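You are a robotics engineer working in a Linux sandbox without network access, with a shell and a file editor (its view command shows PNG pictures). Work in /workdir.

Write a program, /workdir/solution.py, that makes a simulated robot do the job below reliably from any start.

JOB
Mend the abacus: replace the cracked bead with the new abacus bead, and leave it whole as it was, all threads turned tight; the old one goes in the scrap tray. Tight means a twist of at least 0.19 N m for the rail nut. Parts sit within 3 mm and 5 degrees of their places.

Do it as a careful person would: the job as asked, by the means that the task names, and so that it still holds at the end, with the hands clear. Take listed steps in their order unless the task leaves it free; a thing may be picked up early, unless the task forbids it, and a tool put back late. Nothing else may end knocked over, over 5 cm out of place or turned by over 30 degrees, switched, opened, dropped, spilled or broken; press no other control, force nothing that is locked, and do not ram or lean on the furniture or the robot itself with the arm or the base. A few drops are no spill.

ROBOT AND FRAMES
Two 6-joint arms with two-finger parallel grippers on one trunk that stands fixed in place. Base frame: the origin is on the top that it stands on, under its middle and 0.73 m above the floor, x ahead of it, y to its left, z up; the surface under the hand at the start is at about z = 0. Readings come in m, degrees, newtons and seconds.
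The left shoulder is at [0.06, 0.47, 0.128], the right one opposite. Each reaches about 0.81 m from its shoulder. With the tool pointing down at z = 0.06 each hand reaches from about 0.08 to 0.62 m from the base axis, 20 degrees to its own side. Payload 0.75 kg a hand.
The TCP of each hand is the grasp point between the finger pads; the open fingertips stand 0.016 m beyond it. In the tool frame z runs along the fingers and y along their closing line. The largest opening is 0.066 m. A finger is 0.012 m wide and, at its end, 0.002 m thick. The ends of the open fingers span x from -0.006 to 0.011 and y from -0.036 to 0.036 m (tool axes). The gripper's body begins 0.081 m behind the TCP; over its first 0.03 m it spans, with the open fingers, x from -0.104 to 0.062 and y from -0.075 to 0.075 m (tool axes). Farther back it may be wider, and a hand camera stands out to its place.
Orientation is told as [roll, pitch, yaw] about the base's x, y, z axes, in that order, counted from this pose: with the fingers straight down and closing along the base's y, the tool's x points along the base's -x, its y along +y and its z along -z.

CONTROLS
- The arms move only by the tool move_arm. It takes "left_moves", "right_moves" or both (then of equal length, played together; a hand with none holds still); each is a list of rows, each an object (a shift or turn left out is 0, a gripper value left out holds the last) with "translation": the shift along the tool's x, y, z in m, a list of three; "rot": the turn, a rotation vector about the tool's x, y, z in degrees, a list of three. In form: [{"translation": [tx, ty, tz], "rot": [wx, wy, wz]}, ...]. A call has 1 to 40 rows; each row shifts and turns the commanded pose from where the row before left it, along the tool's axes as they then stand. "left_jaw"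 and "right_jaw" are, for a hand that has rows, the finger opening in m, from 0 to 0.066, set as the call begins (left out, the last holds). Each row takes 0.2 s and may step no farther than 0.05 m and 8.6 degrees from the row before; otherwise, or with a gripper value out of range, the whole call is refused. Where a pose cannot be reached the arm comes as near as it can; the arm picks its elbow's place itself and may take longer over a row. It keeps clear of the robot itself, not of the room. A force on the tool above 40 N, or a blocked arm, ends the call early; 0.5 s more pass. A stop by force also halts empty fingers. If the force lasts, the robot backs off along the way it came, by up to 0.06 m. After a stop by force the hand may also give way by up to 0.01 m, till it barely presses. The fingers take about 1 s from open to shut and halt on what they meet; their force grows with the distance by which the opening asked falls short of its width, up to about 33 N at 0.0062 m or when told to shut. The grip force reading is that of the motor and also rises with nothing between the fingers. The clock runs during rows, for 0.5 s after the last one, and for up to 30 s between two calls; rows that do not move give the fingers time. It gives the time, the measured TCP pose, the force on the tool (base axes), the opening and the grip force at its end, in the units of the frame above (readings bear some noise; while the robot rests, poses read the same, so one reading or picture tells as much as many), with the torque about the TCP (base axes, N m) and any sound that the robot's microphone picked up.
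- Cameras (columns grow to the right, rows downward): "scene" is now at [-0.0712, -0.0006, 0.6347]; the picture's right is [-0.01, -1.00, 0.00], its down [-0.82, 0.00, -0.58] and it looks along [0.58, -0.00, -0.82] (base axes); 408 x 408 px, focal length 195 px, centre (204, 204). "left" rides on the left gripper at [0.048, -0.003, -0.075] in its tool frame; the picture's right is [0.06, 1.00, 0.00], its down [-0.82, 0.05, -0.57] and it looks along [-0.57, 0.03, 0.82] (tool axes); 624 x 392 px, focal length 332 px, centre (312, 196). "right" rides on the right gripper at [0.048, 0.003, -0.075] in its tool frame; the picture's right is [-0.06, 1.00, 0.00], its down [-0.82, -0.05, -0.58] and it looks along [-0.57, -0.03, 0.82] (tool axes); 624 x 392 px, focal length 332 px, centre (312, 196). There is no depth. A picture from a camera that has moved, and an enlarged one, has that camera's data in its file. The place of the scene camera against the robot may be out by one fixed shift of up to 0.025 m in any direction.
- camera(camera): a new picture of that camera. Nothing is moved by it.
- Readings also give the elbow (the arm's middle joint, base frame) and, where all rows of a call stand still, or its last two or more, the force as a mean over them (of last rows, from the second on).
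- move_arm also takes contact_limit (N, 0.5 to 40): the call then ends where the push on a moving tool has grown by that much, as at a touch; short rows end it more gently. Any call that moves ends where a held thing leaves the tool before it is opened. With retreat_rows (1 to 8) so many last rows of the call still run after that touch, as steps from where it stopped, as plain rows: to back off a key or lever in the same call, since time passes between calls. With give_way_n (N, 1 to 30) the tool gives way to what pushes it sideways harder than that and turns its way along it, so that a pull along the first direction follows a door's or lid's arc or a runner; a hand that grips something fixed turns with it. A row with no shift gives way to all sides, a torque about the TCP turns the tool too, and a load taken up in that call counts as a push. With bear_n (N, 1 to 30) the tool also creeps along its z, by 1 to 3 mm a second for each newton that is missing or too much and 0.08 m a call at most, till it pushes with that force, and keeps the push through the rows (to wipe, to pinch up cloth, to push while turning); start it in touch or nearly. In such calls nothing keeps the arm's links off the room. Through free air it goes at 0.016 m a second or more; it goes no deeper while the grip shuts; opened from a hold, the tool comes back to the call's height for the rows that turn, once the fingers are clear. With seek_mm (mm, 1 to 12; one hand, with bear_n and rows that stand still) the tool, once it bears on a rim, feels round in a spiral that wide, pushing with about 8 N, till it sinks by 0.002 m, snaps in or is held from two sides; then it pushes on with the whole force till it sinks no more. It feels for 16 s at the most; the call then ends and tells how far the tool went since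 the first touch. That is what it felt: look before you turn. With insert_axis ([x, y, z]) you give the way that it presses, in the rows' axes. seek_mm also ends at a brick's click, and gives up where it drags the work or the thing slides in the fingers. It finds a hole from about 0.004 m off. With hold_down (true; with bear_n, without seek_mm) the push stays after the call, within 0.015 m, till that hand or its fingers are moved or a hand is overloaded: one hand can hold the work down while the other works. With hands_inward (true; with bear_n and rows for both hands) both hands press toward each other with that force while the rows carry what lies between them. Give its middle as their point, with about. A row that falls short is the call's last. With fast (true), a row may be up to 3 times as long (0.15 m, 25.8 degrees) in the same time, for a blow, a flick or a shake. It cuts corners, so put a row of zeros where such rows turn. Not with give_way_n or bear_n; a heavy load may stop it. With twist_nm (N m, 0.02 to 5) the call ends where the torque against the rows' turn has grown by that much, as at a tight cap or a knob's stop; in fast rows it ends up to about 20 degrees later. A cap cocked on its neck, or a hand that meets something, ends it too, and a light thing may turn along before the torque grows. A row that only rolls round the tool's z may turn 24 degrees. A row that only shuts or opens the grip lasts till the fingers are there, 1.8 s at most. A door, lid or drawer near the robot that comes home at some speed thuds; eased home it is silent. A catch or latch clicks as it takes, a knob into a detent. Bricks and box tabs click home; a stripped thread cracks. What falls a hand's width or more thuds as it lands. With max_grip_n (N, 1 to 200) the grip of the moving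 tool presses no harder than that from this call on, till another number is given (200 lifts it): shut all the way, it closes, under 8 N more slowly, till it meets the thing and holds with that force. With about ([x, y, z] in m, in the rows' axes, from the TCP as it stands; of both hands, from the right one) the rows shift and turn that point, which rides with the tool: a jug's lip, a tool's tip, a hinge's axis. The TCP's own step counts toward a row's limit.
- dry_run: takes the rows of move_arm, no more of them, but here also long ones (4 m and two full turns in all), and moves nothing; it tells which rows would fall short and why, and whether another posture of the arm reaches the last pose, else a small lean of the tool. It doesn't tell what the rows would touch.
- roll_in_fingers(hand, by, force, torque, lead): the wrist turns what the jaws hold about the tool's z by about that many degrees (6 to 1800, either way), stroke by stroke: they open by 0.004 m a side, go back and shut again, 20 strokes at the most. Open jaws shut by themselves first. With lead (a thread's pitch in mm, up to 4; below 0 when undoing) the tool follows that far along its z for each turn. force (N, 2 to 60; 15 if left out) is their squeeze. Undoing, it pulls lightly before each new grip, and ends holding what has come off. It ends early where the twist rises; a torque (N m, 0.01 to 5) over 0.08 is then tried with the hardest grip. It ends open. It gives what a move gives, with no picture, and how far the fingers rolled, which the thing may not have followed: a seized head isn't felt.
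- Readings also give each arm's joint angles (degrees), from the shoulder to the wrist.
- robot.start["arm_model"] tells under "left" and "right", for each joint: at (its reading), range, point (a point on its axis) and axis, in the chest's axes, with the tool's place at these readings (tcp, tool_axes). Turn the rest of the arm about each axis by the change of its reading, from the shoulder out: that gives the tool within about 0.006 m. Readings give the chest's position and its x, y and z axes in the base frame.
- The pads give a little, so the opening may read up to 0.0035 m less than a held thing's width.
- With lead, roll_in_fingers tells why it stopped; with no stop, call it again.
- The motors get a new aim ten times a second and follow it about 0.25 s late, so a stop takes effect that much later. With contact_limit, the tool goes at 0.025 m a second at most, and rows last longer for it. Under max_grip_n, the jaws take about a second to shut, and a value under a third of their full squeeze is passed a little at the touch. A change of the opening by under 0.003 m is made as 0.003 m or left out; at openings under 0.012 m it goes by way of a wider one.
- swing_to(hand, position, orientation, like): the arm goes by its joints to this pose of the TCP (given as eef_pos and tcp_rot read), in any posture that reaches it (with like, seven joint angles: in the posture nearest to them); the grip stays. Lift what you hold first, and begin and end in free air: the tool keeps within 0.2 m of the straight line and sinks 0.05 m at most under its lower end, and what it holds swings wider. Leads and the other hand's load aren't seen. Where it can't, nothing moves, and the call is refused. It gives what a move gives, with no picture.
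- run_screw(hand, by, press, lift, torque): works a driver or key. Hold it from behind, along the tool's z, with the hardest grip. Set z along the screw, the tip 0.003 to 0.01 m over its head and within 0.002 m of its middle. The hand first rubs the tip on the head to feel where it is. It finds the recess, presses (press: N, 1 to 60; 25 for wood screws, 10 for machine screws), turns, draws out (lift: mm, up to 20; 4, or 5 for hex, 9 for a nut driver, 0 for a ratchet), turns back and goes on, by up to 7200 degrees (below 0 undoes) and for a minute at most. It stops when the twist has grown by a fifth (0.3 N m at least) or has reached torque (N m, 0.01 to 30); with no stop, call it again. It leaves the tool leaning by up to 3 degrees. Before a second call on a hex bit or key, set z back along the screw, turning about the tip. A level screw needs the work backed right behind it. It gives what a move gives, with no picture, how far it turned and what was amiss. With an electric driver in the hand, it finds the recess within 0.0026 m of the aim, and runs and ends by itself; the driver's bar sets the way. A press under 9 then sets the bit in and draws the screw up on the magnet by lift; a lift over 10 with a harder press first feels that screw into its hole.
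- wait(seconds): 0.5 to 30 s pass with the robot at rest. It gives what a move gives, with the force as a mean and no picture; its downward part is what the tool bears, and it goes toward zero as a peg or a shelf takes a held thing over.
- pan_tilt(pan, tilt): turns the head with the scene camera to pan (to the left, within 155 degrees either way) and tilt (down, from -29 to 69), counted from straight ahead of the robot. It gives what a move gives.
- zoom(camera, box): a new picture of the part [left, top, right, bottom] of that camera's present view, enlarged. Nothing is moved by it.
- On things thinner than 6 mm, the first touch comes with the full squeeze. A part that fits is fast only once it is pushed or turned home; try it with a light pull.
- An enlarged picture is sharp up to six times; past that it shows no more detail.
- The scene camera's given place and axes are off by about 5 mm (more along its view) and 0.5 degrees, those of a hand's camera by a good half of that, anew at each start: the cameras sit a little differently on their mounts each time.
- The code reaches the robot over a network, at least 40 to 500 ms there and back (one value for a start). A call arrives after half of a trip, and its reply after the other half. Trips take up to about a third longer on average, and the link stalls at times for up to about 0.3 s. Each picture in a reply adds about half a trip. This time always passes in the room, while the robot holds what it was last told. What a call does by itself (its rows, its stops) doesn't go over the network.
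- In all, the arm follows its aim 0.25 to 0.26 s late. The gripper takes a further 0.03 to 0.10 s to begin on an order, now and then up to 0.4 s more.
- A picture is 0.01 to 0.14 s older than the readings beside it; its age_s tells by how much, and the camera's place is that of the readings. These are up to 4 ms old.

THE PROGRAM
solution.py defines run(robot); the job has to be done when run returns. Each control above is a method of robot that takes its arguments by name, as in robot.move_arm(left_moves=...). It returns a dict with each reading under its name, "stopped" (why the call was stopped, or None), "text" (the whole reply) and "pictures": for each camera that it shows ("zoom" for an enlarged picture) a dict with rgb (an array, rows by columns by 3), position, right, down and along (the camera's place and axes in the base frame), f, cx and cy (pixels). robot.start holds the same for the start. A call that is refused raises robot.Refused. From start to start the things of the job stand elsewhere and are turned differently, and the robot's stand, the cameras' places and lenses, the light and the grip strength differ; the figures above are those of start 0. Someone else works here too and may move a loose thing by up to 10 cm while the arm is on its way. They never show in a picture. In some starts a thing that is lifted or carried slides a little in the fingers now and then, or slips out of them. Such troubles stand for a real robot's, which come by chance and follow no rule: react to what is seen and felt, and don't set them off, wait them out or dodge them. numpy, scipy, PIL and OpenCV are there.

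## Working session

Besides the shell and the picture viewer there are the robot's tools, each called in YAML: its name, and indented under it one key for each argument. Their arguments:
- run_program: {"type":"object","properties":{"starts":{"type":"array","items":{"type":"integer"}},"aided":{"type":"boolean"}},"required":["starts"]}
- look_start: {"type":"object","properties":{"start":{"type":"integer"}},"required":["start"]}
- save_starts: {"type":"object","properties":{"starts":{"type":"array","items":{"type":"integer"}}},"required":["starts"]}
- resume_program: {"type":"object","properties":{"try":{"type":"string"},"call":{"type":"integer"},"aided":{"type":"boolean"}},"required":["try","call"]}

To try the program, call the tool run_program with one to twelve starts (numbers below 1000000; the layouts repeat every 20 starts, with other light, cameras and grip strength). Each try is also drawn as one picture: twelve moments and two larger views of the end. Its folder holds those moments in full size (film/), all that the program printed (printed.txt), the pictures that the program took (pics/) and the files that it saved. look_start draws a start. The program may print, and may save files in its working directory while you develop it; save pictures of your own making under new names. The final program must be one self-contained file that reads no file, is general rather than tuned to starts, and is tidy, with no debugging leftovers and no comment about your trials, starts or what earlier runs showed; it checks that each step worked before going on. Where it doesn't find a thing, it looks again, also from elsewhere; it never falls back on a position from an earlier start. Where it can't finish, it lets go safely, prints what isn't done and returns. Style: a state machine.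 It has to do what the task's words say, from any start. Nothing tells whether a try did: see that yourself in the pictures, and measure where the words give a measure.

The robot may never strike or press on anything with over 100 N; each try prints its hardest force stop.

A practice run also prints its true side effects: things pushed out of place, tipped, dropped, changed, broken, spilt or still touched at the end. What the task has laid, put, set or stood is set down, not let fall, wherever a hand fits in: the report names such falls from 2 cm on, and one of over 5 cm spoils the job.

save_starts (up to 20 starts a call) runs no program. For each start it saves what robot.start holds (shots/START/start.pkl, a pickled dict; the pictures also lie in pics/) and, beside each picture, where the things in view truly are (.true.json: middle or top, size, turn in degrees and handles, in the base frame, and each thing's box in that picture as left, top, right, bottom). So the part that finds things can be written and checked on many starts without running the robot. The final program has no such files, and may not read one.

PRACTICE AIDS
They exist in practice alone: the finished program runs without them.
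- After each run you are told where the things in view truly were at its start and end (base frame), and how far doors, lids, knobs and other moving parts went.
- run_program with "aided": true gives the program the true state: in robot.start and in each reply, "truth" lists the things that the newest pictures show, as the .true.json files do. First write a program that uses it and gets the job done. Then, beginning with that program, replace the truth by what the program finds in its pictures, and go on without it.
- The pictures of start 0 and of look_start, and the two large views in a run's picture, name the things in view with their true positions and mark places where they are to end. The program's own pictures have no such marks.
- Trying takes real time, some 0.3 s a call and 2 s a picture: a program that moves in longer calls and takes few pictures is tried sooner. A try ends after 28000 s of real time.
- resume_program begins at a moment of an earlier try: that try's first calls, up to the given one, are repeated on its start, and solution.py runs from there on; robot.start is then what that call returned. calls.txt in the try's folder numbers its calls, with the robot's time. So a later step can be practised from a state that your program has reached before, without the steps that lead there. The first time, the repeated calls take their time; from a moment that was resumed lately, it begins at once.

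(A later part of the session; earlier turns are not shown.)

```bash
cd /workdir && cat src/e_eyes.py src/f_plan.py
```

```text
# ---------------------------------------------------------------- the parts, and keeping track of them
MIDDLE = UP * .0085      # the point of a part by which it is gripped


class Part:
    """A bead, a nut or the rail. Its origin is the middle of its underside; `home` is its place in the axes of the abacus."""

    def __init__(self, kind, name, home, where='abacus'):
        self.kind, self.name, self.home = kind, name, np.array(home, float)
        self.where = where                  # abacus, stud (a nut that is not tight), hand, lying, tray or lost
        self.T, self.tilt = None, 0         # the level pose of the spot where it was last known, and its lean toward x there
        self.sure = False                   # whether that lean is known
        self.rise = 0                       # how far a nut stands over its seat
        self.arm = None                     # the arm that serves its place
        self.tries = self.misses = 0        # the steps begun with it, and the failures to put it on
        self.shape = getattr(Shape(), kind)((0, 0, 0))
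        self.width = {'nut': .025, 'rail': .03}.get(kind, .028)
        self.entry = STUD_TOP if kind in ('nut', 'rail') else ROD_TOP
        self.spine = np.outer(np.linspace(-.09, .09, 9) if kind == 'rail' else [0], (1, 0, 0))

    def hold(self, pitch=0):
        """Its pose in the tool's axes when it lies amid the pads. Over a bead the gripper's body tips up a little."""
        pitch += .03 * (self.kind in ('bead', 'cracked'))
        return pose((PAD_X, 0, .009)) @ inv(grasp_pose(MIDDLE, 0, pitch))

    def height(self, tilt):
        """How high its middle lies when it rests with this lean."""
        return max(r * abs(np.sin(tilt)) + (MIDDLE[2] - z) * np.cos(tilt) for _, _, z, r in self.shape.rings + [[0, 0, 0, 0]])

    def lie(self, tilt):
        """Its pose against the spot on which it rests with this lean."""
        return pose(UP * self.height(tilt), rot((0, tilt, 0))) @ pose(-MIDDLE)

    def lies(self):
        """The turns and leans in which it may have come to rest."""
        around = np.radians(np.arange(0, 360, 45))
        if self.kind == 'nut':
            return [(0, 0), (0, np.pi)] + [(turn, np.pi / 2) for turn in around]
        return [(0, 0)] + [(turn, tilt) for tilt, turns in ((.7, around), (np.pi / 2, around[:4])) for turn in turns if self.kind != 'rail']

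    def note(self, T):
        """Remember that it rests in this pose."""
        middle, axis = apply(T, MIDDLE), T[:3, 2]
        yaw = np.arctan2(axis[1], axis[0]) if np.hypot(*axis[:2]) > .3 else heading(T)
        self.tilt = np.arctan2(axis @ rot(UP * yaw)[:, 0], axis[2])
        self.T = level(middle, yaw, middle[2] - self.height(self.tilt))

    @property
    def round(self):
        """Whether it can be gripped from any side."""
        return self.kind != 'rail' and abs(np.sin(self.tilt)) < .2


class Eyes:
    """Finds the abacus, the parts and the tray in pictures."""

    def __init__(self, robot, belief, room):
        self.robot, self.belief, self.room = robot, belief, room
        self.nuts = [Part('nut', name + ' rail nut', (end * STUD_X, 0, RAIL_Z + RAIL_H)) for name, end in (('near', -1), ('far', 1))]
        self.rail = Part('rail', 'rail', (0, 0, RAIL_Z))
        self.beads = {(rod, tier): Part('bead', 'bead', (rod * ROD_GAP, 0, BEAM_Z + tier * BEAD_H)) for rod in RODS for tier in TIERS}
        self.parts = [*self.nuts, self.rail, *self.beads.values()]
        self.tray, self.abacus_in_scene, self.mistakes = None, None, []
        self.stand, self.bulk = Shape().stand(), Shape()
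        for x, (length, width), height in BULK:
            self.bulk.box((x - length - .004, -width - .004, 0), (x + length + .004, width + .004, height), PLAIN)

    def those(self, where):
        return [part for part in self.parts if part.where == where]

    def home(self, part, height=None, yaw=None):
        """The part's pose at its place, or over it with its underside at the given height."""
        abacus = self.belief.abacus
        return level(apply(abacus, part.home), heading(abacus) if yaw is None else yaw, part.home[2] + part.rise if height is None else height)

    def frame(self, without=None):
        return Shape().frame([part for part in self.those('abacus') if part is not without])

    def loose_bodies(self, arm, without=None):
        """The load and any loose nut, in the camera's axes."""
        bodies = [(part, inv(arm.eye) @ self.home(part)) for part in self.those('stud')] + [(arm.load, inv(arm.mount) @ arm.hold)]
        return [(part.shape, T) for part, T in bodies if part and part is not without]

    # the scene camera
    def scene(self, middle=None, radius=None):
        """A picture of the scene camera, or of a part of its view."""
        pic = Picture(self.robot.camera(camera='scene')['pictures']['scene'])
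        return pic if middle is None else self.enlarged(pic, middle, radius)

    def enlarged(self, pic, middle, radius):
        X = apply(inv(pic.told), middle)
        half = min(pic.f * radius / X[2], pic.size.min() / 2)
        u = np.clip(pic.pixels(X), half, pic.size - half)
        return Picture(self.robot.zoom(camera='scene', box=np.r_[u - half, u + half].round().tolist())['pictures']['zoom'], pic.table)

    def scene_eye(self, pic):
        return pose(self.belief.abacus[:3, 3] - self.abacus_in_scene) @ pic.told

    def find_abacus(self):
        """Its pose as the scene camera has it, or None."""
        whole = self.scene()
        view = TopView(whole, whole.told, [], .05)
        timber = view.seen & (view.red > .25) & (view.blue < -.12) & (XY[..., 0] > .05)
        labels, count = ndimage.label(ndimage.binary_closing(timber, iterations=5))
        blobs = sorted((XY[labels == k + 1] for k in range(count)), key=lambda blob: abs(np.log(len(blob) * CELL ** 2 / .025)))
        shape = self.frame().stand()
        for blob in (blob for blob in blobs[:3] if len(blob) > 500):
            middle, (x, y) = blob.mean(0), np.linalg.eigh(np.cov(blob.T))[1][:, 1]
            pic = self.enlarged(whole, (*middle, .07), .19)
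            for turn in (0, .4, -.4, .8, -.8, 1.2, -1.2, 1.6):
                guess = inv(pic.told) @ level(middle, np.arctan2(y, x) + turn)
                fit = Fit(pic, shape, guess, [.025, .025, .015, .008, .008, .15]).search((20, 10, 5, 2.5)).refine()
                if fit.share > .7 and fit.count > 150:
                    self.abacus_in_scene = (pic.told @ fit.T)[:3, 3]
                    return pic.told @ fit.T
        return None

    # the abacus in a hand's camera
    def fit_frame(self, arm, pic, spread, without=None):
        guess, pivot = inv(arm.eye) @ self.belief.abacus, apply(inv(self.belief.abacus), arm.T[:3, 3])
        others = [(self.stand, guess)] + self.loose_bodies(arm) + ([(without.shape, inv(arm.eye) @ self.home(without))] if without else [])
        shape = self.frame(without)
        fit = Fit(pic, shape, guess, spread, others, pivot).refine()
        if fit.share < .7:
            fit = max(fit, Fit(pic, shape, guess, 1.5 * spread, others, pivot).search((5, 2.5)).refine(), key=lambda f: f.share)
        return fit if fit.share > .5 and fit.count > 30 else None

    def sight(self, arm, pic, without=None):
        """Learn from the picture how the hand lies against the frame; True if that was seen."""
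        belief, floor = self.belief, np.repeat([.0012, .005], 3)
        H = belief.against_abacus(arm)
        if (belief.doubt(H) > np.repeat([.003, .015], 3)).any():
            fit = Fit(pic, self.frame().stand(), inv(arm.eye) @ belief.abacus, 1.5 * belief.doubt(H) + floor, self.loose_bodies(arm),
                      apply(inv(belief.abacus), arm.T[:3, 3])).search((20, 10, 5, 2.5)).refine()
            if fit.share < .6 or fit.count < 100:
                return False
            belief.learn(H, -fit.offset, 40 * np.linalg.inv(fit.information) + np.diag(np.repeat([.001, .003], 3) ** 2))
            H = belief.against_abacus(arm)
        fit = self.fit_frame(arm, pic, 1.5 * belief.doubt(H) + floor, without)
        if fit:
            belief.learn(H, -fit.offset, 6 * np.linalg.inv(fit.information) + np.diag(np.repeat([.0002, .001], 3) ** 2))
        return fit is not None

    def redness(self, arm, pic):
        """How red each bead over the beam looks, where it can be seen."""
        u = np.stack(np.meshgrid(*(np.arange(0, n, 4) for n in pic.size)), -1).reshape(-1, 2)
        u = u[pic.shows(u)]
        eye = inv(self.belief.abacus) @ arm.eye
        rays = pic.rays(u) @ eye[:3, :3].T
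        depth, material = self.frame().cast(eye[:3, 3], rays)
        u, X = u[material == BEAD], eye[:3, 3] + rays[material == BEAD] * depth[material == BEAD, None]
        places = np.c_[np.round(X[:, 0] / ROD_GAP), np.floor((X[:, 2] - BEAM_Z) / BEAD_H)]
        samples = {place: pic.red[u[:, 1], u[:, 0]][(places == place).all(1)] for place in self.beads}
        return {place: np.median(red) for place, red in samples.items() if len(red) >= 6}

    # single parts in a hand's camera
    def fit_part(self, arm, pic, part, guesses, spread, enough=1.6):
        """The part's pose in the tool's axes, from the first guess that fits well enough or else from the best, or None."""
        abacus = inv(arm.eye) @ self.belief.abacus
        others = [(self.stand, abacus), (self.frame(part), abacus)] + self.loose_bodies(arm, part)
        best, least = None, 1.17
        for guess in guesses:
            fit = Fit(pic, part.shape, inv(arm.mount) @ guess, spread(guess) if callable(spread) else spread, others, MIDDLE).search().refine()
            score = fit.share + fit.likeness() if fit.share > .55 and fit.count > 20 else 0
            if score > least:
                best, least = arm.mount @ fit.T, score
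            if score > enough:
                break
        return best

    def gauge(self, arm, pic):
        """Measure how the load lies in the fingers, where it may have slid or swung; True if it was seen."""
        down, turn = -arm.T[2, :3], .015 if arm.load.kind == 'rail' else 1e-4
        swung = [arm.hold @ pose(MIDDLE, rot((0, tilt, 0))) @ pose(-MIDDLE) for tilt in (-.3, .3)]
        hold = self.fit_part(arm, pic, arm.load, [arm.hold], [.002, .0007, .002, .015, .06, turn])
        if hold is None:
            hold = self.fit_part(arm, pic, arm.load, [pose(.009 * down) @ arm.hold, arm.hold] + swung, [.004, .0007, .004, .015, .15, turn])
        if hold is not None:
            arm.hold = hold
        return hold is not None

    def find_on_stud(self, arm, pic, nut):
        """Note the axis and the rise of a nut that sits on its stud; True if it was seen."""
        seen = self.fit_part(arm, pic, nut, [inv(arm.T) @ self.home(nut)], [.002, .002, .003, .02, .02, 1e-4])
        nut.note(self.home(nut) if seen is None else arm.T @ seen)
        nut.rise = nut.T[2, 3] - nut.home[2]
        return seen is not None

    def find_on_abacus(self, arm, pic, part):
        """Note a lost part that has fallen back to its place, or that is perched over it."""
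        heights = [part.home[2] + .004 * (part.kind == 'nut'), part.entry] + [part.entry - .01] * (part.kind == 'rail')
        guesses = [inv(arm.T) @ self.home(part, height) for height in heights]
        seen = self.fit_part(arm, pic, part, guesses, [.002, .002, .003, .02, .04, .02 if part.kind == 'rail' else 1e-4])
        if seen is not None:
            part.note(arm.T @ seen)
            off = np.abs(apply(inv(self.belief.abacus) @ arm.T @ seen, part.spine) - part.spine - part.home).max(0)
            if part.kind == 'nut':
                part.where, part.rise = 'stud' if (off < (.003, .003, .008)).all() else 'lying', off[2]
            else:
                part.where = 'abacus' if (off < .003).all() else 'lying'

    def load_on_frame(self, arm):
        """The pose of the load in the frame's own axes, from one picture of both, or None."""
        pic = arm.picture()
        if self.gauge(arm, pic):
            fit = self.fit_frame(arm, pic, np.array([.002, .002, .003, .01, .015, .008]))
            if fit:
                return inv(arm.mount @ fit.T) @ arm.hold
        return None

    def find_lying(self, arm, part):
        """Look closely at the part where it should lie, and note its pose; True if it is there."""
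        pic, spot = arm.picture(), part.T
        self.room.note(self.top_view(arm, pic, 0))
        if spot[2, 3] < .02 and part.kind != 'rail':
            found = [T[:2, 3] for T in self.strays(self.top_view(arm, pic, .009), part)] or [spot[:2, 3]]
            xy = min(found, key=lambda xy: np.linalg.norm(xy - spot[:2, 3]))
            spot = level(xy, heading(spot), self.floor(xy))
        lies = [(0, part.tilt)] + [lie for lie in part.lies() if lie != (0, part.tilt)]
        guesses = [inv(arm.T) @ spot @ level((0, 0), turn) @ part.lie(tilt) for turn, tilt in lies]
        yaw = .05 if part.kind == 'rail' else .25
        spread = lambda guess: np.hypot([.005, .005, .004, .01, .01, 1e-4], np.r_[0, 0, 0, yaw * self.turning(part, arm.T @ guess)])
        seen = self.fit_part(arm, pic, part, guesses, spread, 1.5 if part.sure else 2)
        part.sure = seen is not None
        if seen is None:
            return False
        part.note(arm.T @ seen)
        if spot[2, 3] == 0:
            T, _, H = arm.true(arm.q)
            self.belief.learn((H[2] + np.cross(H[3:].T, T[:3, :3] @ seen[:3, 3])[:, 2])[None], [-part.T[2, 3]], [[.001 ** 2]])
            part.note(arm.T @ seen)
            part.T[2, 3] = 0
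        return True

    @staticmethod
    def turning(part, T):
        """How a turn about the upright shows in the part's own axes, leaving out a round part's spin."""
        return np.abs(T[2, :3]) * (1, 1, part.kind == 'rail')

    # the table
    def floor(self, xy):
        if patch(self.belief.abacus, BOARD, xy):
            return BOARD_Z
        return TRAY_FLOOR if self.tray is not None and patch(self.tray, TRAY, xy) else 0

    def top_view(self, arm, pic, height):
        load = [(arm.load.shape, arm.T @ arm.hold)] if arm.load else []
        return TopView(pic, arm.eye, load if height > RAIL_Z else load + [(self.bulk, self.belief.abacus)], height)

    def strays(self, view, part):
        """Those things in view that could be this part, as no other part is known to be there."""
        others = [other for other in self.parts if other is not part and other.kind in (part.kind, 'rail')]
        taken = [X[:2] for other in others if other.where == 'lying' for X in apply(other.T, other.spine)]
        taken += [self.home(nut)[:2, 3] for nut in self.nuts if nut.where in ('abacus', 'stud')]
        taken += [xy for xy in self.mistakes if sum(np.linalg.norm(xy - other) < .02 for other in self.mistakes) > 1]
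        return [T for T in view.parts(part.kind) if all(np.linalg.norm(T[:2, 3] - xy) > .02 for xy in taken)]

    def scan(self, view_at):
        """Take in the table, the tray and any lost part from a picture, given as top views by height; returns the cells seen."""
        floor = view_at(0)
        self.room.note(floor)
        if self.tray is None:
            self.tray = next(iter(view_at(TRAY_H * .7).trays()), None)
        for part in self.those('lost'):
            for T in self.strays(view_at(.009), part)[:1]:
                flipped = part.T is not None and np.cos(heading(T) - heading(part.T)) < 0
                part.T, part.tilt = level(T[:2, 3], heading(T) + np.pi * flipped, self.floor(T[:2, 3])), 0
                part.where = 'tray' if part.kind == 'cracked' and part.T[2, 3] == TRAY_FLOOR else 'lying'
        return floor.seen

    def scan_hand(self, arm, pic):
        for nut in (nut for nut in self.nuts if nut.where == 'lost' and self.rail.where == 'abacus'):
            for T in self.strays(self.top_view(arm, pic, nut.home[2] + .01), nut):
                if patch(self.belief.abacus, (FRAME_X, FRAME_Y), T[:2, 3]):
                    nut.where, nut.T, nut.tilt = 'lying', raised(T, nut.home[2]), 0
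        return self.scan(lambda height: self.top_view(arm, pic, height))

    def scan_scene(self):
        whole, seen = self.scene(), False
        for pic in [self.enlarged(whole, (.26, y, 0), .28) for y in (.17, -.17)] + [whole]:
            seen = seen | self.scan(lambda height: TopView(pic, self.scene_eye(pic), [(self.bulk, self.belief.abacus)], height))
        return seen

    def sees_tray(self, view):
        """Whether the tray stands where it was last seen."""
        red, inner, outer = view.scarlet > .5, patch(self.tray, TRAY - .016) & view.seen, ~patch(self.tray, TRAY + .016) & view.seen
        return inner.sum() > 30 and red[inner].mean() > .8 and (red & outer & patch(self.tray, TRAY + .06)).sum() < 60

    def in_tray(self, view):
        """Whether a bead shows amid the red of the tray."""
        found = view.match(1 - view.scarlet, .011, (.006, .012), [0], .55)
        return any((np.abs(apply(inv(self.tray), T[:3, 3])[:2]) < TRAY - .005).all() for _, T in found)

    def low_things(self, without=None, tray=True):
        """The cells under the parts that lie about and under the wall of the tray."""
        mask = np.zeros(XY.shape[:2], bool)
        for part in self.those('lying'):
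            if part is not without:
                mask |= patch(part.T, (FRAME_X if part.kind == 'rail' else .014, .015))
        return mask | patch(self.tray, TRAY) & ~patch(self.tray, TRAY - .005) if tray and self.tray is not None else mask


# ---------------------------------------------------------------- choosing poses
YAWS = np.radians(np.arange(0, 360, 15))
HOVER = .04
PITCH = np.radians([-37, 42])      # how far the hand can pitch with its fingertips at the table
STEADY = .45                       # a part that is let go with less lean than this stands upright


class Planner:
    """Chooses routes, viewpoints, grasps and free spots that the arms can reach with room to spare."""

    def __init__(self, arms, eyes, room):
        self.arms, self.eyes, self.room = arms, eyes, room

    def margins(self, arm, tools, layers, opening):
        """The clearance of each tool pose, or -1 where it is out of reach."""
        tools = np.array(tools)
        reached, margins = arm.reaches(tools), np.full(len(tools), -1.)
        if reached.any():
            margins[reached] = self.room.clearance(arm, tools[reached], layers, opening)
        return margins

    def route(self, arm, T):
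        """The lowest route to T that keeps clear of everything."""
        layers = self.room.layers(self.eyes.low_things())
        for height in (.06, .12, .215, .31):
            way = arm.route(T, height)
            across = [arm.within_reach(raised(arm.T, max(0, height - arm.T[2, 3])))] + [W for W in way if W[2, 3] > height - 1e-3]
            if self.room.clearance(arm, across, layers, arm.width).min() > .012:
                break
        return way

    def viewpoints(self, arm, target, distance, pitches):
        """Tool poses from which the camera has the target in plain view, the nearest first."""
        tools = [grasp_pose((0, 0, 0), yaw, pitch) for yaw in YAWS for pitch in pitches]
        ray = unit(np.array([-.19 if arm.load else -.39, 0, 1]))
        tools = [pose(target - apply(T, arm.mount[:3, 3] + distance * ray)) @ T for T in tools]
        margins = self.margins(arm, tools, self.room.layers(self.eyes.low_things()), WIDE)
        now, roll = arm.T, arm.chain.roll_at
        return sorted((T for T, margin in zip(tools, margins) if margin > .025),
                      key=lambda T: np.linalg.norm((T - now)[:3, 3]) + .1 * abs(roll(T) - roll(now)))

    def table_view(self, xy, arms):
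        """An arm and a pose from which it sees this spot of the table past the abacus, or None."""
        target, abacus = np.r_[xy, .015], inv(self.eyes.belief.abacus)
        for pitches, distance in (((-.3, -.1), .3), ((-.3, -.1, .15), .38), ((.15, .4), .38)):
            for arm in arms:
                for T in self.viewpoints(arm, target, distance, pitches):
                    eye, spot = apply(abacus @ T, arm.mount[:3, 3]), apply(abacus, target)
                    if self.eyes.bulk.cast(eye, unit(spot - eye)[None])[0][0] > np.linalg.norm(spot - eye):
                        return arm, T
        return None

    def grasp(self, part):
        """For a part that lies about: the arm, the tool's pose against the part's spot and the part's pose in the fingers, or None."""
        under, floor, options = cells(part.T[:3, 3]), part.T[2, 3], []
        layers = [(floor - .006 if away[under] == 0 and height < floor + .025 else height, away)
                  for height, away in self.room.layers(self.eyes.low_things(part)) if height > .01]
        lowest = MIDDLE[2] + .005 * (floor == 0 and patch(self.eyes.belief.abacus, BOARD + .022, part.T[:2, 3]))
        pitches = np.r_[np.radians(np.arange(-30, 31, 10)), PITCH]
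        for yaw in (0, np.pi) if part.kind == 'rail' else YAWS:
            crosswise = not part.round and abs(np.sin(yaw)) > .1      # such a grip only serves to move the part to a better spot
            tilt = np.pi * round(part.tilt / np.pi) if part.round else part.tilt * np.sign(np.cos(yaw))
            lie = level((0, 0), yaw) @ part.lie(tilt)
            grips = [raised(lie @ inv(part.hold(pitch + tilt)), max(0, lowest + .004 * abs(np.sin(pitch)) - part.height(tilt))) for pitch in pitches]
            lie = part.lie(part.tilt) if crosswise else lie
            askew = np.abs(wrap(pitches + tilt))
            for arm in self.arms:
                tools = part.T @ np.array(grips)
                margins = self.margins(arm, tools, layers, part.width + .014)
                costs = 7 * (arm is not part.arm) + 2 * (askew > .08) + (2 + 6 * (askew > .8)) * askew
                costs += 200 * np.maximum(.02 - margins, 0) + 800 * np.maximum(.008 - margins, 0)
                if crosswise:
                    costs = 30 + 2 * abs(np.sin(2 * yaw)) + 2 * np.abs(pitches) + 400 * np.maximum(.02 - margins, 0)
                costs += yaw / np.pi if part.kind == 'rail' else .2 * np.abs(arm.chain.roll_at(tools))
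                options += [(cost, arm, grip, inv(grip) @ lie) for cost, grip, margin in zip(costs, grips, margins) if margin > .002]
        return min(options, key=lambda option: option[0])[1:] if options else None

    @staticmethod
    def landings(arm):
        """The leans with which the load may be put down: upright if the hand can pitch that far, or else on its side."""
        if arm.crosswise:
            return [arm.load.tilt]
        askew = np.arctan2(-arm.hold[0, 2], -arm.hold[2, 2])
        tilt = askew - np.clip(askew, *PITCH)
        if abs(tilt) > STEADY:
            return [askew - np.clip(askew - np.sign(askew) * np.pi / 2, *PITCH)]
        return [tilt] + [lean for lean in (-.3, .3) if arm is not arm.load.arm and PITCH[0] < askew - lean < PITCH[1]]

    def spot(self, arm, goal):
        """A pose on the bare table for the arm's load, as near the goal as may be, from which the part's own arm can take it."""
        part, low, turns = arm.load, self.eyes.low_things(), YAWS[::2]
        layers, free = self.room.layers(low), distances(low | ~self.room.bare | patch(self.eyes.belief.abacus, BOARD))
        places = XY[::8, ::8][free[::8, ::8] > .035]
        spots = np.tile([level((0, 0), yaw) for yaw in turns], (len(places), 1, 1))
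        spots[:, :2, 3] = places.repeat(len(turns), 0)

        def cramp(user, grip):
            """What it costs to have a hand in this pose against each spot."""
            margins = self.margins(user, spots @ grip, layers, part.width + .016)
            return np.where(margins > .01, 9 * np.maximum(.03 - margins, 0), np.inf)

        tilts = self.landings(arm)
        puts = np.array([cramp(arm, part.lie(tilt) @ inv(arm.hold)) + .06 * (tilt != tilts[0]) for tilt in tilts])
        tilts = np.take(tilts, puts.argmin(0))
        if len(spots) and abs(tilts[0]) > 1:
            takes = cramp(arm, part.lie(tilts[0]) @ inv(part.hold(tilts[0] + PITCH[int(tilts[0] < 0)])))
        else:
            pitches = [0] + [-.35, .35, *PITCH] * (arm is not part.arm)
            takes = np.min([cramp(part.arm, inv(part.hold(pitch))) + .15 * (pitch != 0) for pitch in pitches], 0)
            if part.kind != 'rail':
                takes = takes.reshape(-1, len(turns)).min(1).repeat(len(turns))
        around = free[cells(np.einsum('mij,nj->mni', spots[:, :3, :3], part.spine) + spots[:, None, :3, 3])].min(1)
        spans = {user: np.linalg.norm(spots[:, :3, 3] - user.chain.shoulder, axis=1) for user in self.arms}
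        shared = np.max(list(spans.values()), 0) < .65      # kept free for passing a part from arm to arm
        costs = puts.min(0) + takes + np.linalg.norm(spots[:, :2, 3] - goal, axis=1) + 5 * np.maximum(.055 - around, 0)
        costs += .04 * (spans[arm] > .56) + .04 * (spans[part.arm] > .56) + .12 * shared * (arm is part.arm)
        costs += .02 * np.abs(arm.chain.roll_at(spots @ inv(arm.hold)) - arm.chain.roll_at(arm.T))
        usable = np.flatnonzero(np.isfinite(costs) & (around > .03))
        best = usable[costs[usable].argmin()] if len(usable) else None
        return None if best is None else spots[best] @ part.lie(tilts[best])

    def over_tray(self, arm, part, hold):
        """The tool pose that lays a part, held like this, in the middle of the tray, or None."""
        middle = UP * (TRAY_FLOOR + .002 + part.height(angle_between(hold, pose(R=DOWN))))
        tools = [arm.within_reach(self.eyes.tray @ grasp_pose(middle, yaw) @ pose(-apply(hold, MIDDLE))) for yaw in YAWS]
        margins = self.margins(arm, tools, self.room.layers(self.eyes.low_things(tray=False)), .04)
        leans = np.array([np.arccos(min(1, -T[2, 2])) for T in tools])
        costs = 3 * leans + 300 * np.maximum(.02 - margins, 0) + .5 * np.abs(np.cos(YAWS)) + .1 * np.abs(arm.chain.roll_at(np.array(tools)))
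        usable = np.flatnonzero((margins > .004) & (leans < .4))
        return tools[usable[costs[usable].argmin()]] if len(usable) else None

    def stroke(self, nut):
        """The hand's heading for a broadside look at the nut, and the two ends of a wrist stroke, of which it is one."""
        middle = nut.arm.chain.azimuth(self.eyes.home(nut)[:3, 3])
        turns = wrap(heading(self.eyes.belief.abacus) + np.array([-.5, .5]) * np.pi - middle)
        look = max((turn for turn in turns if abs(turn) < TWIST), key=abs)
        return middle + look, *sorted((middle + look, middle - np.sign(look) * TWIST))
```

```bash
cd /workdir && cat src/b_vision.py src/d_room.py
```

```text
# ---------------------------------------------------------------- shapes
TABLE, DARK, WOOD, BEAD, BRASS, KNURL, FLANK, STEEL, CANE, GREY, HOLE, PLAIN = range(12)
TINT = np.array([[125, 148, 125], [55, 46, 42], [185, 145, 95], [140, 75, 28], [165, 118, 25], [110, 85, 20], [150, 105, 25],
                 [130, 125, 122], [150, 130, 80], [115, 108, 105], [20, 15, 10], [0, 0, 0]], float)
KIND = np.array([0, 1, 2, 2, 2, 2, 2, 3, 3, 4, 1, 3])      # green, dark, warm, anything, not green

# The abacus in its own axes: x runs along the rail, and the origin is on the table under its middle.
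FRAME_X, FRAME_Y, POST_X, BOARD_Z, BEAM_Z = .1039, .01495, .088, .0077, .065
RAIL_Z, RAIL_H, BEAD_H, NUT_H = .149, .014, .017, .015
ROD_GAP, ROD_TOP, STUD_X, STUD_TOP = .034, .1582, .096, .174
RODS, TIERS = range(-2, 3), range(4)


class Shape:
    """Boxes and turned solids with upright axes, and the edges that they show."""

    def __init__(self):
        self.boxes, self.bands, self.lines, self.rings = [], [], [], []

    def box(self, a, b, material):
        lo, hi = np.minimum(a, b), np.maximum(a, b)
        self.boxes.append([*lo, *hi, material])
        for k in range(3):
            for pick in ((0, 0), (0, 1), (1, 0), (1, 1)):
                p = np.where(np.insert(pick, k, 0), hi, lo)
                self.lines.append([p, np.where(np.arange(3) == k, hi, p)])
        return self

    def lathe(self, at, profile, materials):
        x, y, z = at
        for (r0, z0), (r1, z1), material in zip(profile, profile[1:], np.resize(materials, len(profile))):
            self.bands.append([x, y, r0, r1, z + z0, z + z1, material])
        self.rings += [[x, y, z + h, r] for r, h in profile if r > 0]
        return self

    def spot(self, at, radius, material):
        return self.lathe(at, [(radius, 2e-5), (0, 2e-5)], material)

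    def bead(self, at, material=BEAD):
        self.lathe(at, [(0, 0), (.0068, 0), (.014, .0061), (.014, .0109), (.0068, BEAD_H), (0, BEAD_H)], material)
        return self.spot(np.add(at, (0, 0, BEAD_H)), .0035, HOLE)

    def cracked(self, at):
        return self.bead(at, GREY)

    def nut(self, at):
        profile = [(0, 0), (.0076, 0), (.0076, .001), (.0121, .005), (.0121, NUT_H), (0, NUT_H)]
        self.lathe(at, profile, [BRASS, FLANK, FLANK, KNURL, BRASS])
        return self.spot(np.add(at, (0, 0, NUT_H)), .0033, HOLE).spot(np.add(at, (0, 0, -4e-5)), .0038, HOLE)

    def rail(self, at):
        top, half = np.add(at, (0, 0, RAIL_H)), np.array([FRAME_X, FRAME_Y, 0])
        self.box(np.subtract(at, half), top + half, DARK)
        for rod in RODS:
            self.spot(top + (rod * ROD_GAP, 0, 0), .003, HOLE)
        for end in (-1, 1):
            self.spot(top + (end * STUD_X, 0, 0), .0034, HOLE)
        return self

    def stand(self):
        self.box((-.1396, -.0448, 0), (.1396, .0448, BOARD_Z), WOOD)
        for end in (-1, 1):
            self.box((end * FRAME_X, -FRAME_Y, BOARD_Z), (end * .1168, FRAME_Y, .057), WOOD)
            for face in (-1, 1):
                self.box((end * .0821, face * FRAME_Y, BOARD_Z), (end * .1168, face * .0272, .057), WOOD)
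                self.spot((end * .13, face * .034, BOARD_Z), .0035, PLAIN)
        return self

    def frame(self, parts):
        """The frame with its rods and studs, and the given parts at their places on it."""
        self.box((-POST_X, -FRAME_Y, BOARD_Z), (POST_X, FRAME_Y, .024), DARK)
        self.box((-POST_X, -.012, .053), (POST_X, .012, BEAM_Z), PLAIN)
        for end in (-1, 1):
            self.box((end * POST_X, -FRAME_Y, BOARD_Z), (end * FRAME_X, FRAME_Y, RAIL_Z), DARK)
            self.lathe((end * STUD_X, 0, 0), [(.003, RAIL_Z), (.003, STUD_TOP - .0015), (.00205, STUD_TOP), (0, STUD_TOP)], STEEL)
        for rod in RODS:
            self.lathe((rod * ROD_GAP, 0, 0), [(.00255, .024), (.00255, ROD_TOP - .0045), (.0013, ROD_TOP), (0, ROD_TOP)], CANE)
            self.bead((rod * ROD_GAP, 0, .024))
        for part in parts:
            getattr(self, part.kind)(part.home)
        return self

    def cast(self, eye, rays):
        """How far along each ray from the eye the shape is met, and the material there."""
        hits, materials = [np.full((len(rays), 1), np.inf)], [[TABLE]]
        with np.errstate(divide='ignore', invalid='ignore'):
            if self.boxes:
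                B = np.array(self.boxes)
                a, b = ((B[None, :, k:k + 3] - eye) / rays[:, None] for k in (0, 3))
                enter, leave = np.minimum(a, b).max(2), np.maximum(a, b).min(2)
                hits.append(np.where((enter < leave) & (enter > 0), enter, np.inf))
                materials.append(B[:, 6])
            if self.bands:
                B = np.array(self.bands)
                flat = B[:, 4] == B[:, 5]
                dx, dy, dz = rays.T[:, :, None]
                x, y, r0, r1, z0, z1, material = B[flat].T
                t = (z0 - eye[2]) / dz
                r = np.hypot(eye[0] - x + t * dx, eye[1] - y + t * dy)
                hits.append(np.where(((r - r0) * (r - r1) <= 0) & (t > 0), t, np.inf))
                materials.append(material)
                x, y, r0, r1, z0, z1, material = B[~flat].T
                slope = (r1 - r0) / (z1 - z0)
                ex, ey, er = eye[0] - x, eye[1] - y, r0 + slope * (eye[2] - z0)
                a = dx * dx + dy * dy - (slope * dz) ** 2
                b = ex * dx + ey * dy - er * slope * dz
                t = (-b - np.sqrt(b * b - a * (ex * ex + ey * ey - er * er))) / a
                z = eye[2] + t * dz
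                hits.append(np.where(((z - z0) * (z - z1) <= 0) & (t > 0), t, np.inf))
                materials.append(material)
        hits = np.hstack(hits)
        first = hits.argmin(1)
        return hits[np.arange(len(rays)), first], np.concatenate(materials).astype(int)[first]

    def outline(self, eye, step):
        """Points on edges and contours, about the angle `step` apart as seen from the eye, with their tangents."""
        lines, points, tangents = list(self.lines), [], []
        for x, y, r0, r1, z0, z1, _ in self.bands:
            away = np.hypot(eye[0] - x, eye[1] - y) + 1e-9
            c = 2 if z0 == z1 else (r0 + (r1 - r0) * (eye[2] - z0) / (z1 - z0)) / away
            if abs(c) < 1:
                for a in np.arctan2(eye[1] - y, eye[0] - x) + np.array([-1, 1]) * np.arccos(c):
                    lines.append([np.array([x + r * np.cos(a), y + r * np.sin(a), z]) for r, z in ((r0, z0), (r1, z1))])
        for a, b in lines:
            n = min(int(np.arccos(min(1, unit(a - eye) @ unit(b - eye))) / step / 1.5), 120)
            points.append(a + (b - a) * ((np.arange(n) + .5) / max(n, 1))[:, None])
            tangents.append(np.tile(unit(b - a), (n, 1)))
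        for x, y, z, r in self.rings:
            n = int(np.clip(6.3 * r / np.linalg.norm(eye - (x, y, z)) / step, 8, 120))
            a = np.arange(n) * 2 * np.pi / n
            points.append(np.c_[x + r * np.cos(a), y + r * np.sin(a), np.full(n, z)])
            tangents.append(np.c_[-np.sin(a), np.cos(a), 0 * a])
        return np.vstack(points), np.vstack(tangents)


# ---------------------------------------------------------------- pictures
FINGER_EDGES = np.array([[[7.50, 0, 18.74], [15.11, 16.42, -19.06]],
                         [[7.13, 0, 14.36], [-1.70, -.18, 13.94]],
                         [[-1.58, -.05, 13.19], [-22.75, 5.88, -44.33]]]) / 1000


def step(x, width):
    return 1 / (1 + np.exp(np.clip(-x / width, -30, 30)))


class Picture:
    """One picture with its lens; points are given in the camera's axes."""

    def __init__(self, shot, table=None):
        self.rgb = shot['rgb'].astype(np.float32)
        self.f, self.centre = shot['f'], np.array([shot['cx'], shot['cy']]) - .5
        U, _, V = np.linalg.svd(np.array([shot['right'], shot['down'], shot['along']]).T)
        self.told = pose(shot['position'], U @ V)
        self.size = np.array(self.rgb.shape[1::-1])
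        self.blind = np.zeros(self.rgb.shape[:2], np.uint8)
        self.table = self.table_colour() if table is None else table
        logs = np.log((cv2.GaussianBlur(self.rgb, (0, 0), 1) + 6) / (self.table + 6)).astype(np.float32)
        self.light, self.red, self.blue = logs[..., 1], logs[..., 0] - logs[..., 1], logs[..., 2] - logs[..., 1]
        self.green = step(.11 - self.red, .02) * step(self.light + 1, .1)
        self.scarlet = step(self.red - .65, .05) * step(self.blue + .15, .04) * step(self.light + self.red + .7, .1)
        warm = step(self.red - self.blue - .52, .06) * step(self.light + self.red + 1, .1) * step(-self.blue - .1, .04)
        other = (1 - self.green) * (1 - warm)
        dark = other * (1 - self.scarlet) * step(-.3 - self.light, .1)
        self.kinds = np.dstack([self.green + .6 * (other - dark), dark, warm, 0 * warm + .5, other * (1 - self.scarlet)])

    def table_colour(self):
        c = self.rgb[::4, ::4].reshape(-1, 3) + 1
        c = c[c[:, 1] > 60]
        red = np.log(c[:, 0] / c[:, 1])
        return np.median(c[red < np.percentile(red, 5) + .06], 0)

    def pixels(self, X):
        return self.f * X[..., :2] / np.maximum(X[..., 2:], 1e-3) + self.centre

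    def rays(self, u):
        u = np.asarray(u, float)
        return unit(np.concatenate([(u - self.centre) / self.f, np.ones_like(u[..., :1])], -1))

    def shows(self, u, margin=3):
        inside = ((u > margin) & (u < self.size - 1 - margin)).all(-1)
        k = np.clip(u, 0, self.size - 1).astype(int)
        return inside & (self.blind[k[..., 1], k[..., 0]] == 0)

    def colours(self, u):
        u = np.asarray(u, np.float32)
        return cv2.remap(self.rgb, u[..., 0], u[..., 1], cv2.INTER_LINEAR, borderMode=cv2.BORDER_REPLICATE)

    def hide_fingers(self, mount, width):
        (a0, a1), (b0, b1), (c0, c1) = FINGER_EDGES
        for side in (-1, 1):
            corners = np.array([a1, b0, b1, c1, c1 + (0, 0, -.015), (0, .09, -.06), (.03, .09, -.045), (.024, .02, -.036)])
            u = self.pixels(apply(inv(mount), (corners + (0, width / 2, 0)) * (1, side, 1)))
            cv2.fillPoly(self.blind, [np.round(u).astype(np.int32)], 1)
        self.blind = cv2.dilate(self.blind, np.ones((3, 3), np.uint8), iterations=int(self.f / 332 * 2 + 3))

    def edges(self, u, normals, contrast, reach):
        """Offsets along the normals to the edges that have the given colour steps (any step where that is zero)."""
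        offsets = np.arange(-reach - 3, reach + 3.1, .5)
        grid = u[:, None] + normals[:, None] * offsets[:, None]
        along = normals[:, None, ::-1] * (1, -1)
        profile = sum(self.colours(grid + k * along) for k in (-1, 0, 1)) / 3
        slope = ndimage.gaussian_filter1d(profile, 1.8, axis=1, order=1) * 2
        signed = np.abs(contrast).sum(1) > 0
        strength = np.where(signed[:, None], (slope * unit(contrast)[:, None]).sum(2), np.linalg.norm(slope, axis=2))
        before, middle, after = strength[:, 5:-7], strength[:, 6:-6], strength[:, 7:-5]
        peaks = np.where((middle >= before) & (middle > after), np.minimum(middle, 25 + .1 * middle), 0)
        at = np.arange(len(u)), (peaks * np.exp(-.7 * (offsets[6:-6] / reach) ** 2)).argmax(1)
        fine = .25 * (before[at] - after[at]) / (before[at] - 2 * middle[at] + after[at] - 1e-6)
        return offsets[6:-6][at[1]] + np.clip(fine, -.25, .25), peaks[at]


# ---------------------------------------------------------------- fitting shapes to pictures
def trace(bodies, eye, rays):
    """The nearest of the (shape, pose) bodies along each ray: distance, material and body."""
    hits = [shape.cast(apply(inv(T), eye), rays @ T[:3, :3]) for shape, T in bodies]
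    depth, material = np.array([h[0] for h in hits]), np.array([h[1] for h in hits])
    first = depth.argmin(0)
    at = first, np.arange(len(rays))
    return depth[at], material[at], first


def pixel_rates(pic, X, pivot, axes):
    """How the pixels of points X move as their body is nudged about the pivot along the given axes."""
    J = np.zeros((len(X), 2, 3))
    J[:, 0, 0] = J[:, 1, 1] = 1
    J[:, :, 2] = -X[:, :2] / X[:, 2:]
    J *= pic.f / X[:, 2, None, None]
    return np.concatenate([J @ axes, np.cross((X - pivot)[:, None], J) @ axes], 2)


class Fit:
    """The pose of a shape in a camera's axes, drawn from its picture and from a guess of known spread.

    The spread is told for shifts along and turns about the shape's own axes, the turns going about `pivot`."""

    def __init__(self, pic, shape, guess, spread, others=(), pivot=(0, 0, 0)):
        self.pic, self.shape, self.others = pic, shape, list(others)
        self.spread, self.pivot, self.axes = np.asarray(spread, float), apply(guess, pivot), guess[:3, :3]
        self.guess, self.T, self.offset = guess, guess, np.zeros(6)
        self.share, self.count, self.information = 0, 0, np.diag(self.spread ** -2)

    def set(self, offset):
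        self.offset = offset
        R = rot(self.axes @ offset[3:])
        self.T = pose(self.pivot - R @ self.pivot + self.axes @ offset[:3], R) @ self.guess

    def rates(self, X):
        return pixel_rates(self.pic, X, self.pivot + self.axes @ self.offset[:3], self.axes)

    def seen(self, u):
        return trace([(self.shape, self.T)] + self.others, np.zeros(3), self.pic.rays(u))

    def visible_edges(self, spacing):
        """Visible edge points in the shape's axes, their normals in the picture and the colour steps across them."""
        pic = self.pic
        points, tangents = self.shape.outline(inv(self.T)[:3, 3], spacing / pic.f)
        X = apply(self.T, points)
        u = pic.pixels(X)
        normals = unit(pic.pixels(apply(self.T, points + 1e-5 * tangents)) - u)[:, ::-1] * (1, -1)
        keep = np.flatnonzero(pic.shows(u) & (X[:, 2] > .02))
        depth, _, _ = self.seen(u[keep])
        keep = keep[depth > np.linalg.norm(X[keep], axis=1) - 2e-4]
        points, u, normals = points[keep], u[keep], normals[keep]
        (_, a, _), (_, b, _) = self.seen(u - 1.5 * normals), self.seen(u + 1.5 * normals)
        keep = (a != PLAIN) & (b != PLAIN) & (a != b)
        signed = (a != GREY) & (b != GREY) & ~np.isin([a, b], (BRASS, KNURL, FLANK)).all(0)
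        return points[keep], normals[keep], ((TINT[b] - TINT[a]) * signed[:, None])[keep]

    def search(self, scales=(10, 5, 2.5)):
        """Coarse stage: lay the shape's green, dark and warm regions over those of the picture."""
        pic, chance = self.pic, np.random.default_rng(0)
        cloud = np.diag(self.spread ** 2)
        for scale in scales:
            points, normals, _ = self.visible_edges(6)
            if len(points) < 12:
                break
            pick = chance.integers(len(points), size=500)
            u = pic.pixels(apply(self.T, points[pick])) + normals[pick] * scale * chance.choice([-1.5, -.8, .8, 1.5], (500, 1))
            depth, material, body = self.seen(u)
            depth = np.where(np.isfinite(depth), depth, np.linalg.norm(apply(self.T, points[pick]), axis=1))
            keep = (body == 0) & pic.shows(u)
            if keep.sum() < 20:
                break
            u, kind = u[keep], KIND[material[keep]]
            J = self.rates(pic.rays(u) * depth[keep, None]).astype(np.float32)
            maps = cv2.GaussianBlur(np.where(pic.blind[..., None], .5, pic.kinds).astype(np.float32), (0, 0), scale * .4)
            maps[[0, -1]] = maps[:, [0, -1]] = .5
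            best = np.zeros(6)
            for _ in range(3):
                tries = chance.multivariate_normal(best, cloud, 1500)
                tries[0] = best
                v = np.clip(u[..., None] + J @ tries.T.astype(np.float32) + .5, 0, pic.size[:, None] - 1).astype(int)
                score = maps[v[:, 1], v[:, 0], kind[:, None]].mean(0) - .003 * (((self.offset + tries) / self.spread) ** 2).sum(1)
                elite = tries[np.argsort(-score)[:50]]
                best, cloud = elite[:8].mean(0), 1.5 * np.cov(elite.T)
            self.set(self.offset + best)
            cloud = 2 * cloud + np.diag((.03 * self.spread) ** 2)
        return self

    def refine(self, reaches=(5, 3, 2)):
        """Fine stage: pull the shape's edges onto those of the picture."""
        pic = self.pic
        for reach in reaches:
            points, normals, contrast = self.visible_edges(4)
            if len(points) < 12:
                self.share = self.count = 0
                break
            u = pic.pixels(apply(self.T, points))
            offsets, strength = pic.edges(u, normals, contrast, reach)
            found, trust = u + normals * offsets[:, None], np.clip((strength - 2) / 8, 0, 1)
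            for _ in range(6):
                X = apply(self.T, points)
                miss = ((found - pic.pixels(X)) * normals).sum(1)
                J = (self.rates(X) * normals[..., None]).sum(1)
                weight = trust / (1 + (miss / (.25 * reach)) ** 2)
                self.information = (J.T * weight) @ J + np.diag(self.spread ** -2)
                self.set(self.offset + np.linalg.solve(self.information, (J.T * weight) @ miss - self.offset / self.spread ** 2))
            good = (np.abs(miss) < 1.2) & (trust > .1)
            self.share, self.count = good.mean(), good.sum()
        return self

    def likeness(self):
        """How well the picture has the shape's colours just inside its edges."""
        points, normals, _ = self.visible_edges(4)
        u = self.pic.pixels(apply(self.T, np.r_[points, points])) + 5 * np.r_[normals, -normals]
        _, material, body = self.seen(u)
        keep = (body == 0) & (material != TABLE) & (material != HOLE) & self.pic.shows(u)
        x, y = u[keep].round().astype(int).T
        return self.pic.kinds[y, x, KIND[np.where(material == DARK, GREY, material)[keep]]].mean() if keep.any() else 0


def fit_mount(nominal, pictures, opening):
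    """The camera's true pose on the hand, from the edges of the fingers in its pictures."""
    spread = np.array([.002] * 3 + [.005] * 3)
    a, b = FINGER_EDGES[:, 0, None], FINGER_EDGES[:, 1, None]
    points = (a + (b - a) * np.linspace(.1, .9, 14)[:, None]).reshape(-1, 3)
    tangents = np.repeat(b - a, 14, 1).reshape(-1, 3)
    offset = np.zeros(6)
    for reach in (22, 12, 6, 3, 3):
        rows = []
        T = inv(nudged(nominal, offset))
        for pic in pictures:
            for side in (-1, 1):
                place = lambda P: apply(T, (P + (0, opening / 2, 0)) * (1, side, 1))
                X = place(points)
                u = pic.pixels(X)
                normals = unit(pic.pixels(place(points + 1e-3 * tangents)) - u)[:, ::-1] * (1, -1)
                normals *= np.sign(((u - pic.pixels(place(np.array([0, .006, -.005])))) * normals).sum(1))[:, None]
                miss, strength = pic.edges(u, normals, np.ones((len(u), 3)), reach)
                J = -(pixel_rates(pic, X, np.zeros(3), T[:3, :3]) * normals[..., None]).sum(1)
                rows.append(np.c_[J, miss, strength > 12][pic.shows(u)])
        rows = np.vstack(rows)
        J, miss, trust = rows[:, :6], rows[:, 6], rows[:, 7]
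        change = np.zeros(6)
        for k in range(12):
            weight = 4 * trust / (1 + ((miss - J @ change) / max(.5, reach * .7 ** k)) ** 2)
            change = np.linalg.solve((J.T * weight) @ J + np.diag(spread ** -2), (J.T * weight) @ miss - offset / spread ** 2)
        offset += change
    return nudged(nominal, offset)


# ---------------------------------------------------------------- the table from above
CELL = .002
XY = np.array([-.06, -.56]) + CELL * np.stack(np.meshgrid(np.arange(380), np.arange(560), indexing='ij'), -1)
BOARD = np.array([.141, .046])
BULK = [(0, BOARD, .008), (0, (.107, .016), .178), (-.1, (.019, .028), .057), (.1, (.019, .028), .057)]      # middle, half size, height
TRAY, TRAY_FLOOR, TRAY_H = np.array([.052, .042]), .004, .026
TALL = .28      # the height given to any big thing on the table


def cells(X):
    k = np.clip(np.round((X[..., :2] - XY[0, 0]) / CELL).astype(int), 0, np.array(XY.shape[:2]) - 1)
    return k[..., 0], k[..., 1]


def patch(T, half, xy=XY):
    return (np.abs((xy - T[:2, 3]) @ T[:2, :2]) <= half).all(-1)


def distances(mask):
    return cv2.distanceTransform((~mask).astype(np.uint8), cv2.DIST_L2, 5) * CELL


class TopView:
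    """What a picture shows of a level plane, cell by cell; the (shape, pose) bodies hide what lies behind them."""

    def __init__(self, pic, eye, bodies, height=0):
        X = apply(inv(eye), np.dstack([XY, np.full(XY.shape[:2], height)]))
        u = pic.pixels(X).astype(np.float32)
        self.height, self.seen = height, pic.shows(u) & (X[..., 2] > .02)
        if bodies:
            depth = trace([(shape, inv(eye) @ T) for shape, T in bodies], np.zeros(3), unit(X[self.seen]))[0]
            self.seen[self.seen] = depth > np.linalg.norm(X[self.seen], axis=1)
        self.green, self.scarlet, self.light, self.red, self.blue = (
            cv2.remap(m, u[..., 0], u[..., 1], cv2.INTER_LINEAR) for m in (pic.green, pic.scarlet, pic.light, pic.red, pic.blue))

    def match(self, thing, half, rim, yaws, least):
        """(score, pose) wherever a disc or a rectangle of `thing` cells lies amid a rim of others, the best first."""
        signs = ((2 * thing - 1) * self.seen).astype(np.float32)
        n = int((np.linalg.norm(half) + rim[1]) / CELL) + 1
        grid = CELL * np.stack(np.meshgrid(np.arange(-n, n + 1), np.arange(-n, n + 1), indexing='ij'), -1)
        scores = []
        for yaw in yaws:
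            out = np.linalg.norm(grid, axis=2) - half if np.isscalar(half) else (np.abs(grid @ rot(UP * yaw)[:2, :2]) - half).max(2)
            inside, around = out <= 0, (out > rim[0]) & (out <= rim[1])
            scores.append(cv2.filter2D(signs, -1, (inside / inside.sum() - around / around.sum()) / 2, borderType=cv2.BORDER_CONSTANT))
        best, found = np.max(scores, 0), []
        while best.max() > least:
            at = np.unravel_index(best.argmax(), best.shape)
            near = np.linalg.norm(XY - XY[at], axis=2) < np.max(half) + .008
            weights = np.clip(best - best[at] + .05, 0, None) * near
            middle = np.tensordot(weights, XY, 2) / weights.sum()
            found.append((best[at], level(middle, yaws[np.argmax([score[at] for score in scores])])))
            best[near] = 0
        return found

    def parts(self, kind):
        """Level poses wherever something has the colour and the size of such a part, the likeliest first."""
        other = (1 - self.green) * (1 - self.scarlet)
        if kind == 'rail':
            return [T for _, T in self.match(other * (self.blue > -.2), (FRAME_X, FRAME_Y - .002), (.012, .022), np.radians(np.arange(0, 180, 4)), .68)]
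        brass = (-self.blue > 1.45 * self.red) & (self.blue < -.33)
        colour = {'nut': brass, 'bead': (self.red > .45) & (self.blue < -.22) & ~brass,
                  'cracked': (np.abs(self.red - .19) < .08) & (np.abs(self.blue + .04) < .15) & (np.abs(self.light + .8) < .75)}[kind]
        around = cv2.blur((self.seen * (1 - other)).astype(np.float32), (29, 29))
        found = [T for _, T in self.match(other * colour, .011, (.009, .016), [0], .45)]
        return [T for T in found if around[cells(T[:3, 3])] > .08 and .1 < np.hypot(*T[:2, 3]) < .6 and abs(T[1, 3]) < .5]

    def trays(self):
        return [T for _, T in self.match(self.scarlet, TRAY - .002, (.006, .02), np.radians(np.arange(0, 180, 6)), .6)]


def hand_points(opening):
    """Points on the gripper's body, its camera and its fingers, in the tool's axes, each with a radius."""
    points = [(x, y, -.081, 0) for x in np.linspace(-.104, .062, 8) for y in np.linspace(-.075, .075, 7)]
    points += [(x, y, -.063, 0) for x in (.04, .066) for y in (-.02, .02)]
    points += [(0, 0, -.14, .05), (0, 0, -.2, .04)]
    for share in (0, .25, .5, .75):
        y, z = opening / 2 + .003 + .035 * share, .016 - .09 * share
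        points += [(x, side * y, z, 0) for x in (-.003 - .03 * share, .009 + .02 * share) for side in (-1, 1)]
    return np.array(points)


class Room:
    """What stands on the table, as layers of known height, and how much room that leaves an arm."""

    def __init__(self, belief):
        self.belief = belief
        self.bare, self.taken = np.zeros((2, *XY.shape[:2]), bool)

    def note(self, view):
        self.bare |= ndimage.binary_opening(view.seen & (view.green > .5), iterations=3)
        self.taken |= view.seen & (view.green <= .5) & (view.scarlet < .5)

    def layers(self, low):
        """Height and distance map of the big things, the trunk, the abacus, and the given mask of low things."""
        labels, _ = ndimage.label(ndimage.binary_opening(self.taken & ~self.bare, iterations=3))
        big = (np.bincount(labels.ravel())[labels] * CELL ** 2 > .012) & (labels > 0)
        masks = [(TALL, big), (1, np.linalg.norm(XY, axis=2) < .045), (TRAY_H, low)]
        masks += [(height, patch(self.belief.abacus @ pose((x, 0, 0)), half)) for x, half, height in BULK]
        return [(height, distances(mask)) for height, mask in masks if mask.any()]

    @staticmethod
    def clearance(arm, tools, layers, opening):
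        """For each tool pose, how near the hand, its load and the forearm come to anything."""
        tools, points = np.array(tools), hand_points(opening)
        if arm.load:
            points = np.r_[points, np.c_[apply(arm.hold, arm.load.spine + UP * .014), np.full(len(arm.load.spine), .015)]]
        X = np.einsum('mij,nj->mni', tools[:, :3, :3], points[:, :3]) + tools[:, None, :3, 3]
        wrist, elbow = arm.chain.wrist_at(tools)[:, None], arm.chain.elbow_at(tools)[:, None]
        X = np.concatenate([X, wrist + (elbow - wrist) * np.array([[.15], [.3], [.45], [.6]])], 1)
        at, radii = cells(X), np.r_[points[:, 3], [.03] * 4]
        return np.min([(np.hypot(away[at], np.maximum(X[..., 2] - height, 0)) - radii).min(1) for height, away in layers], 0)
```

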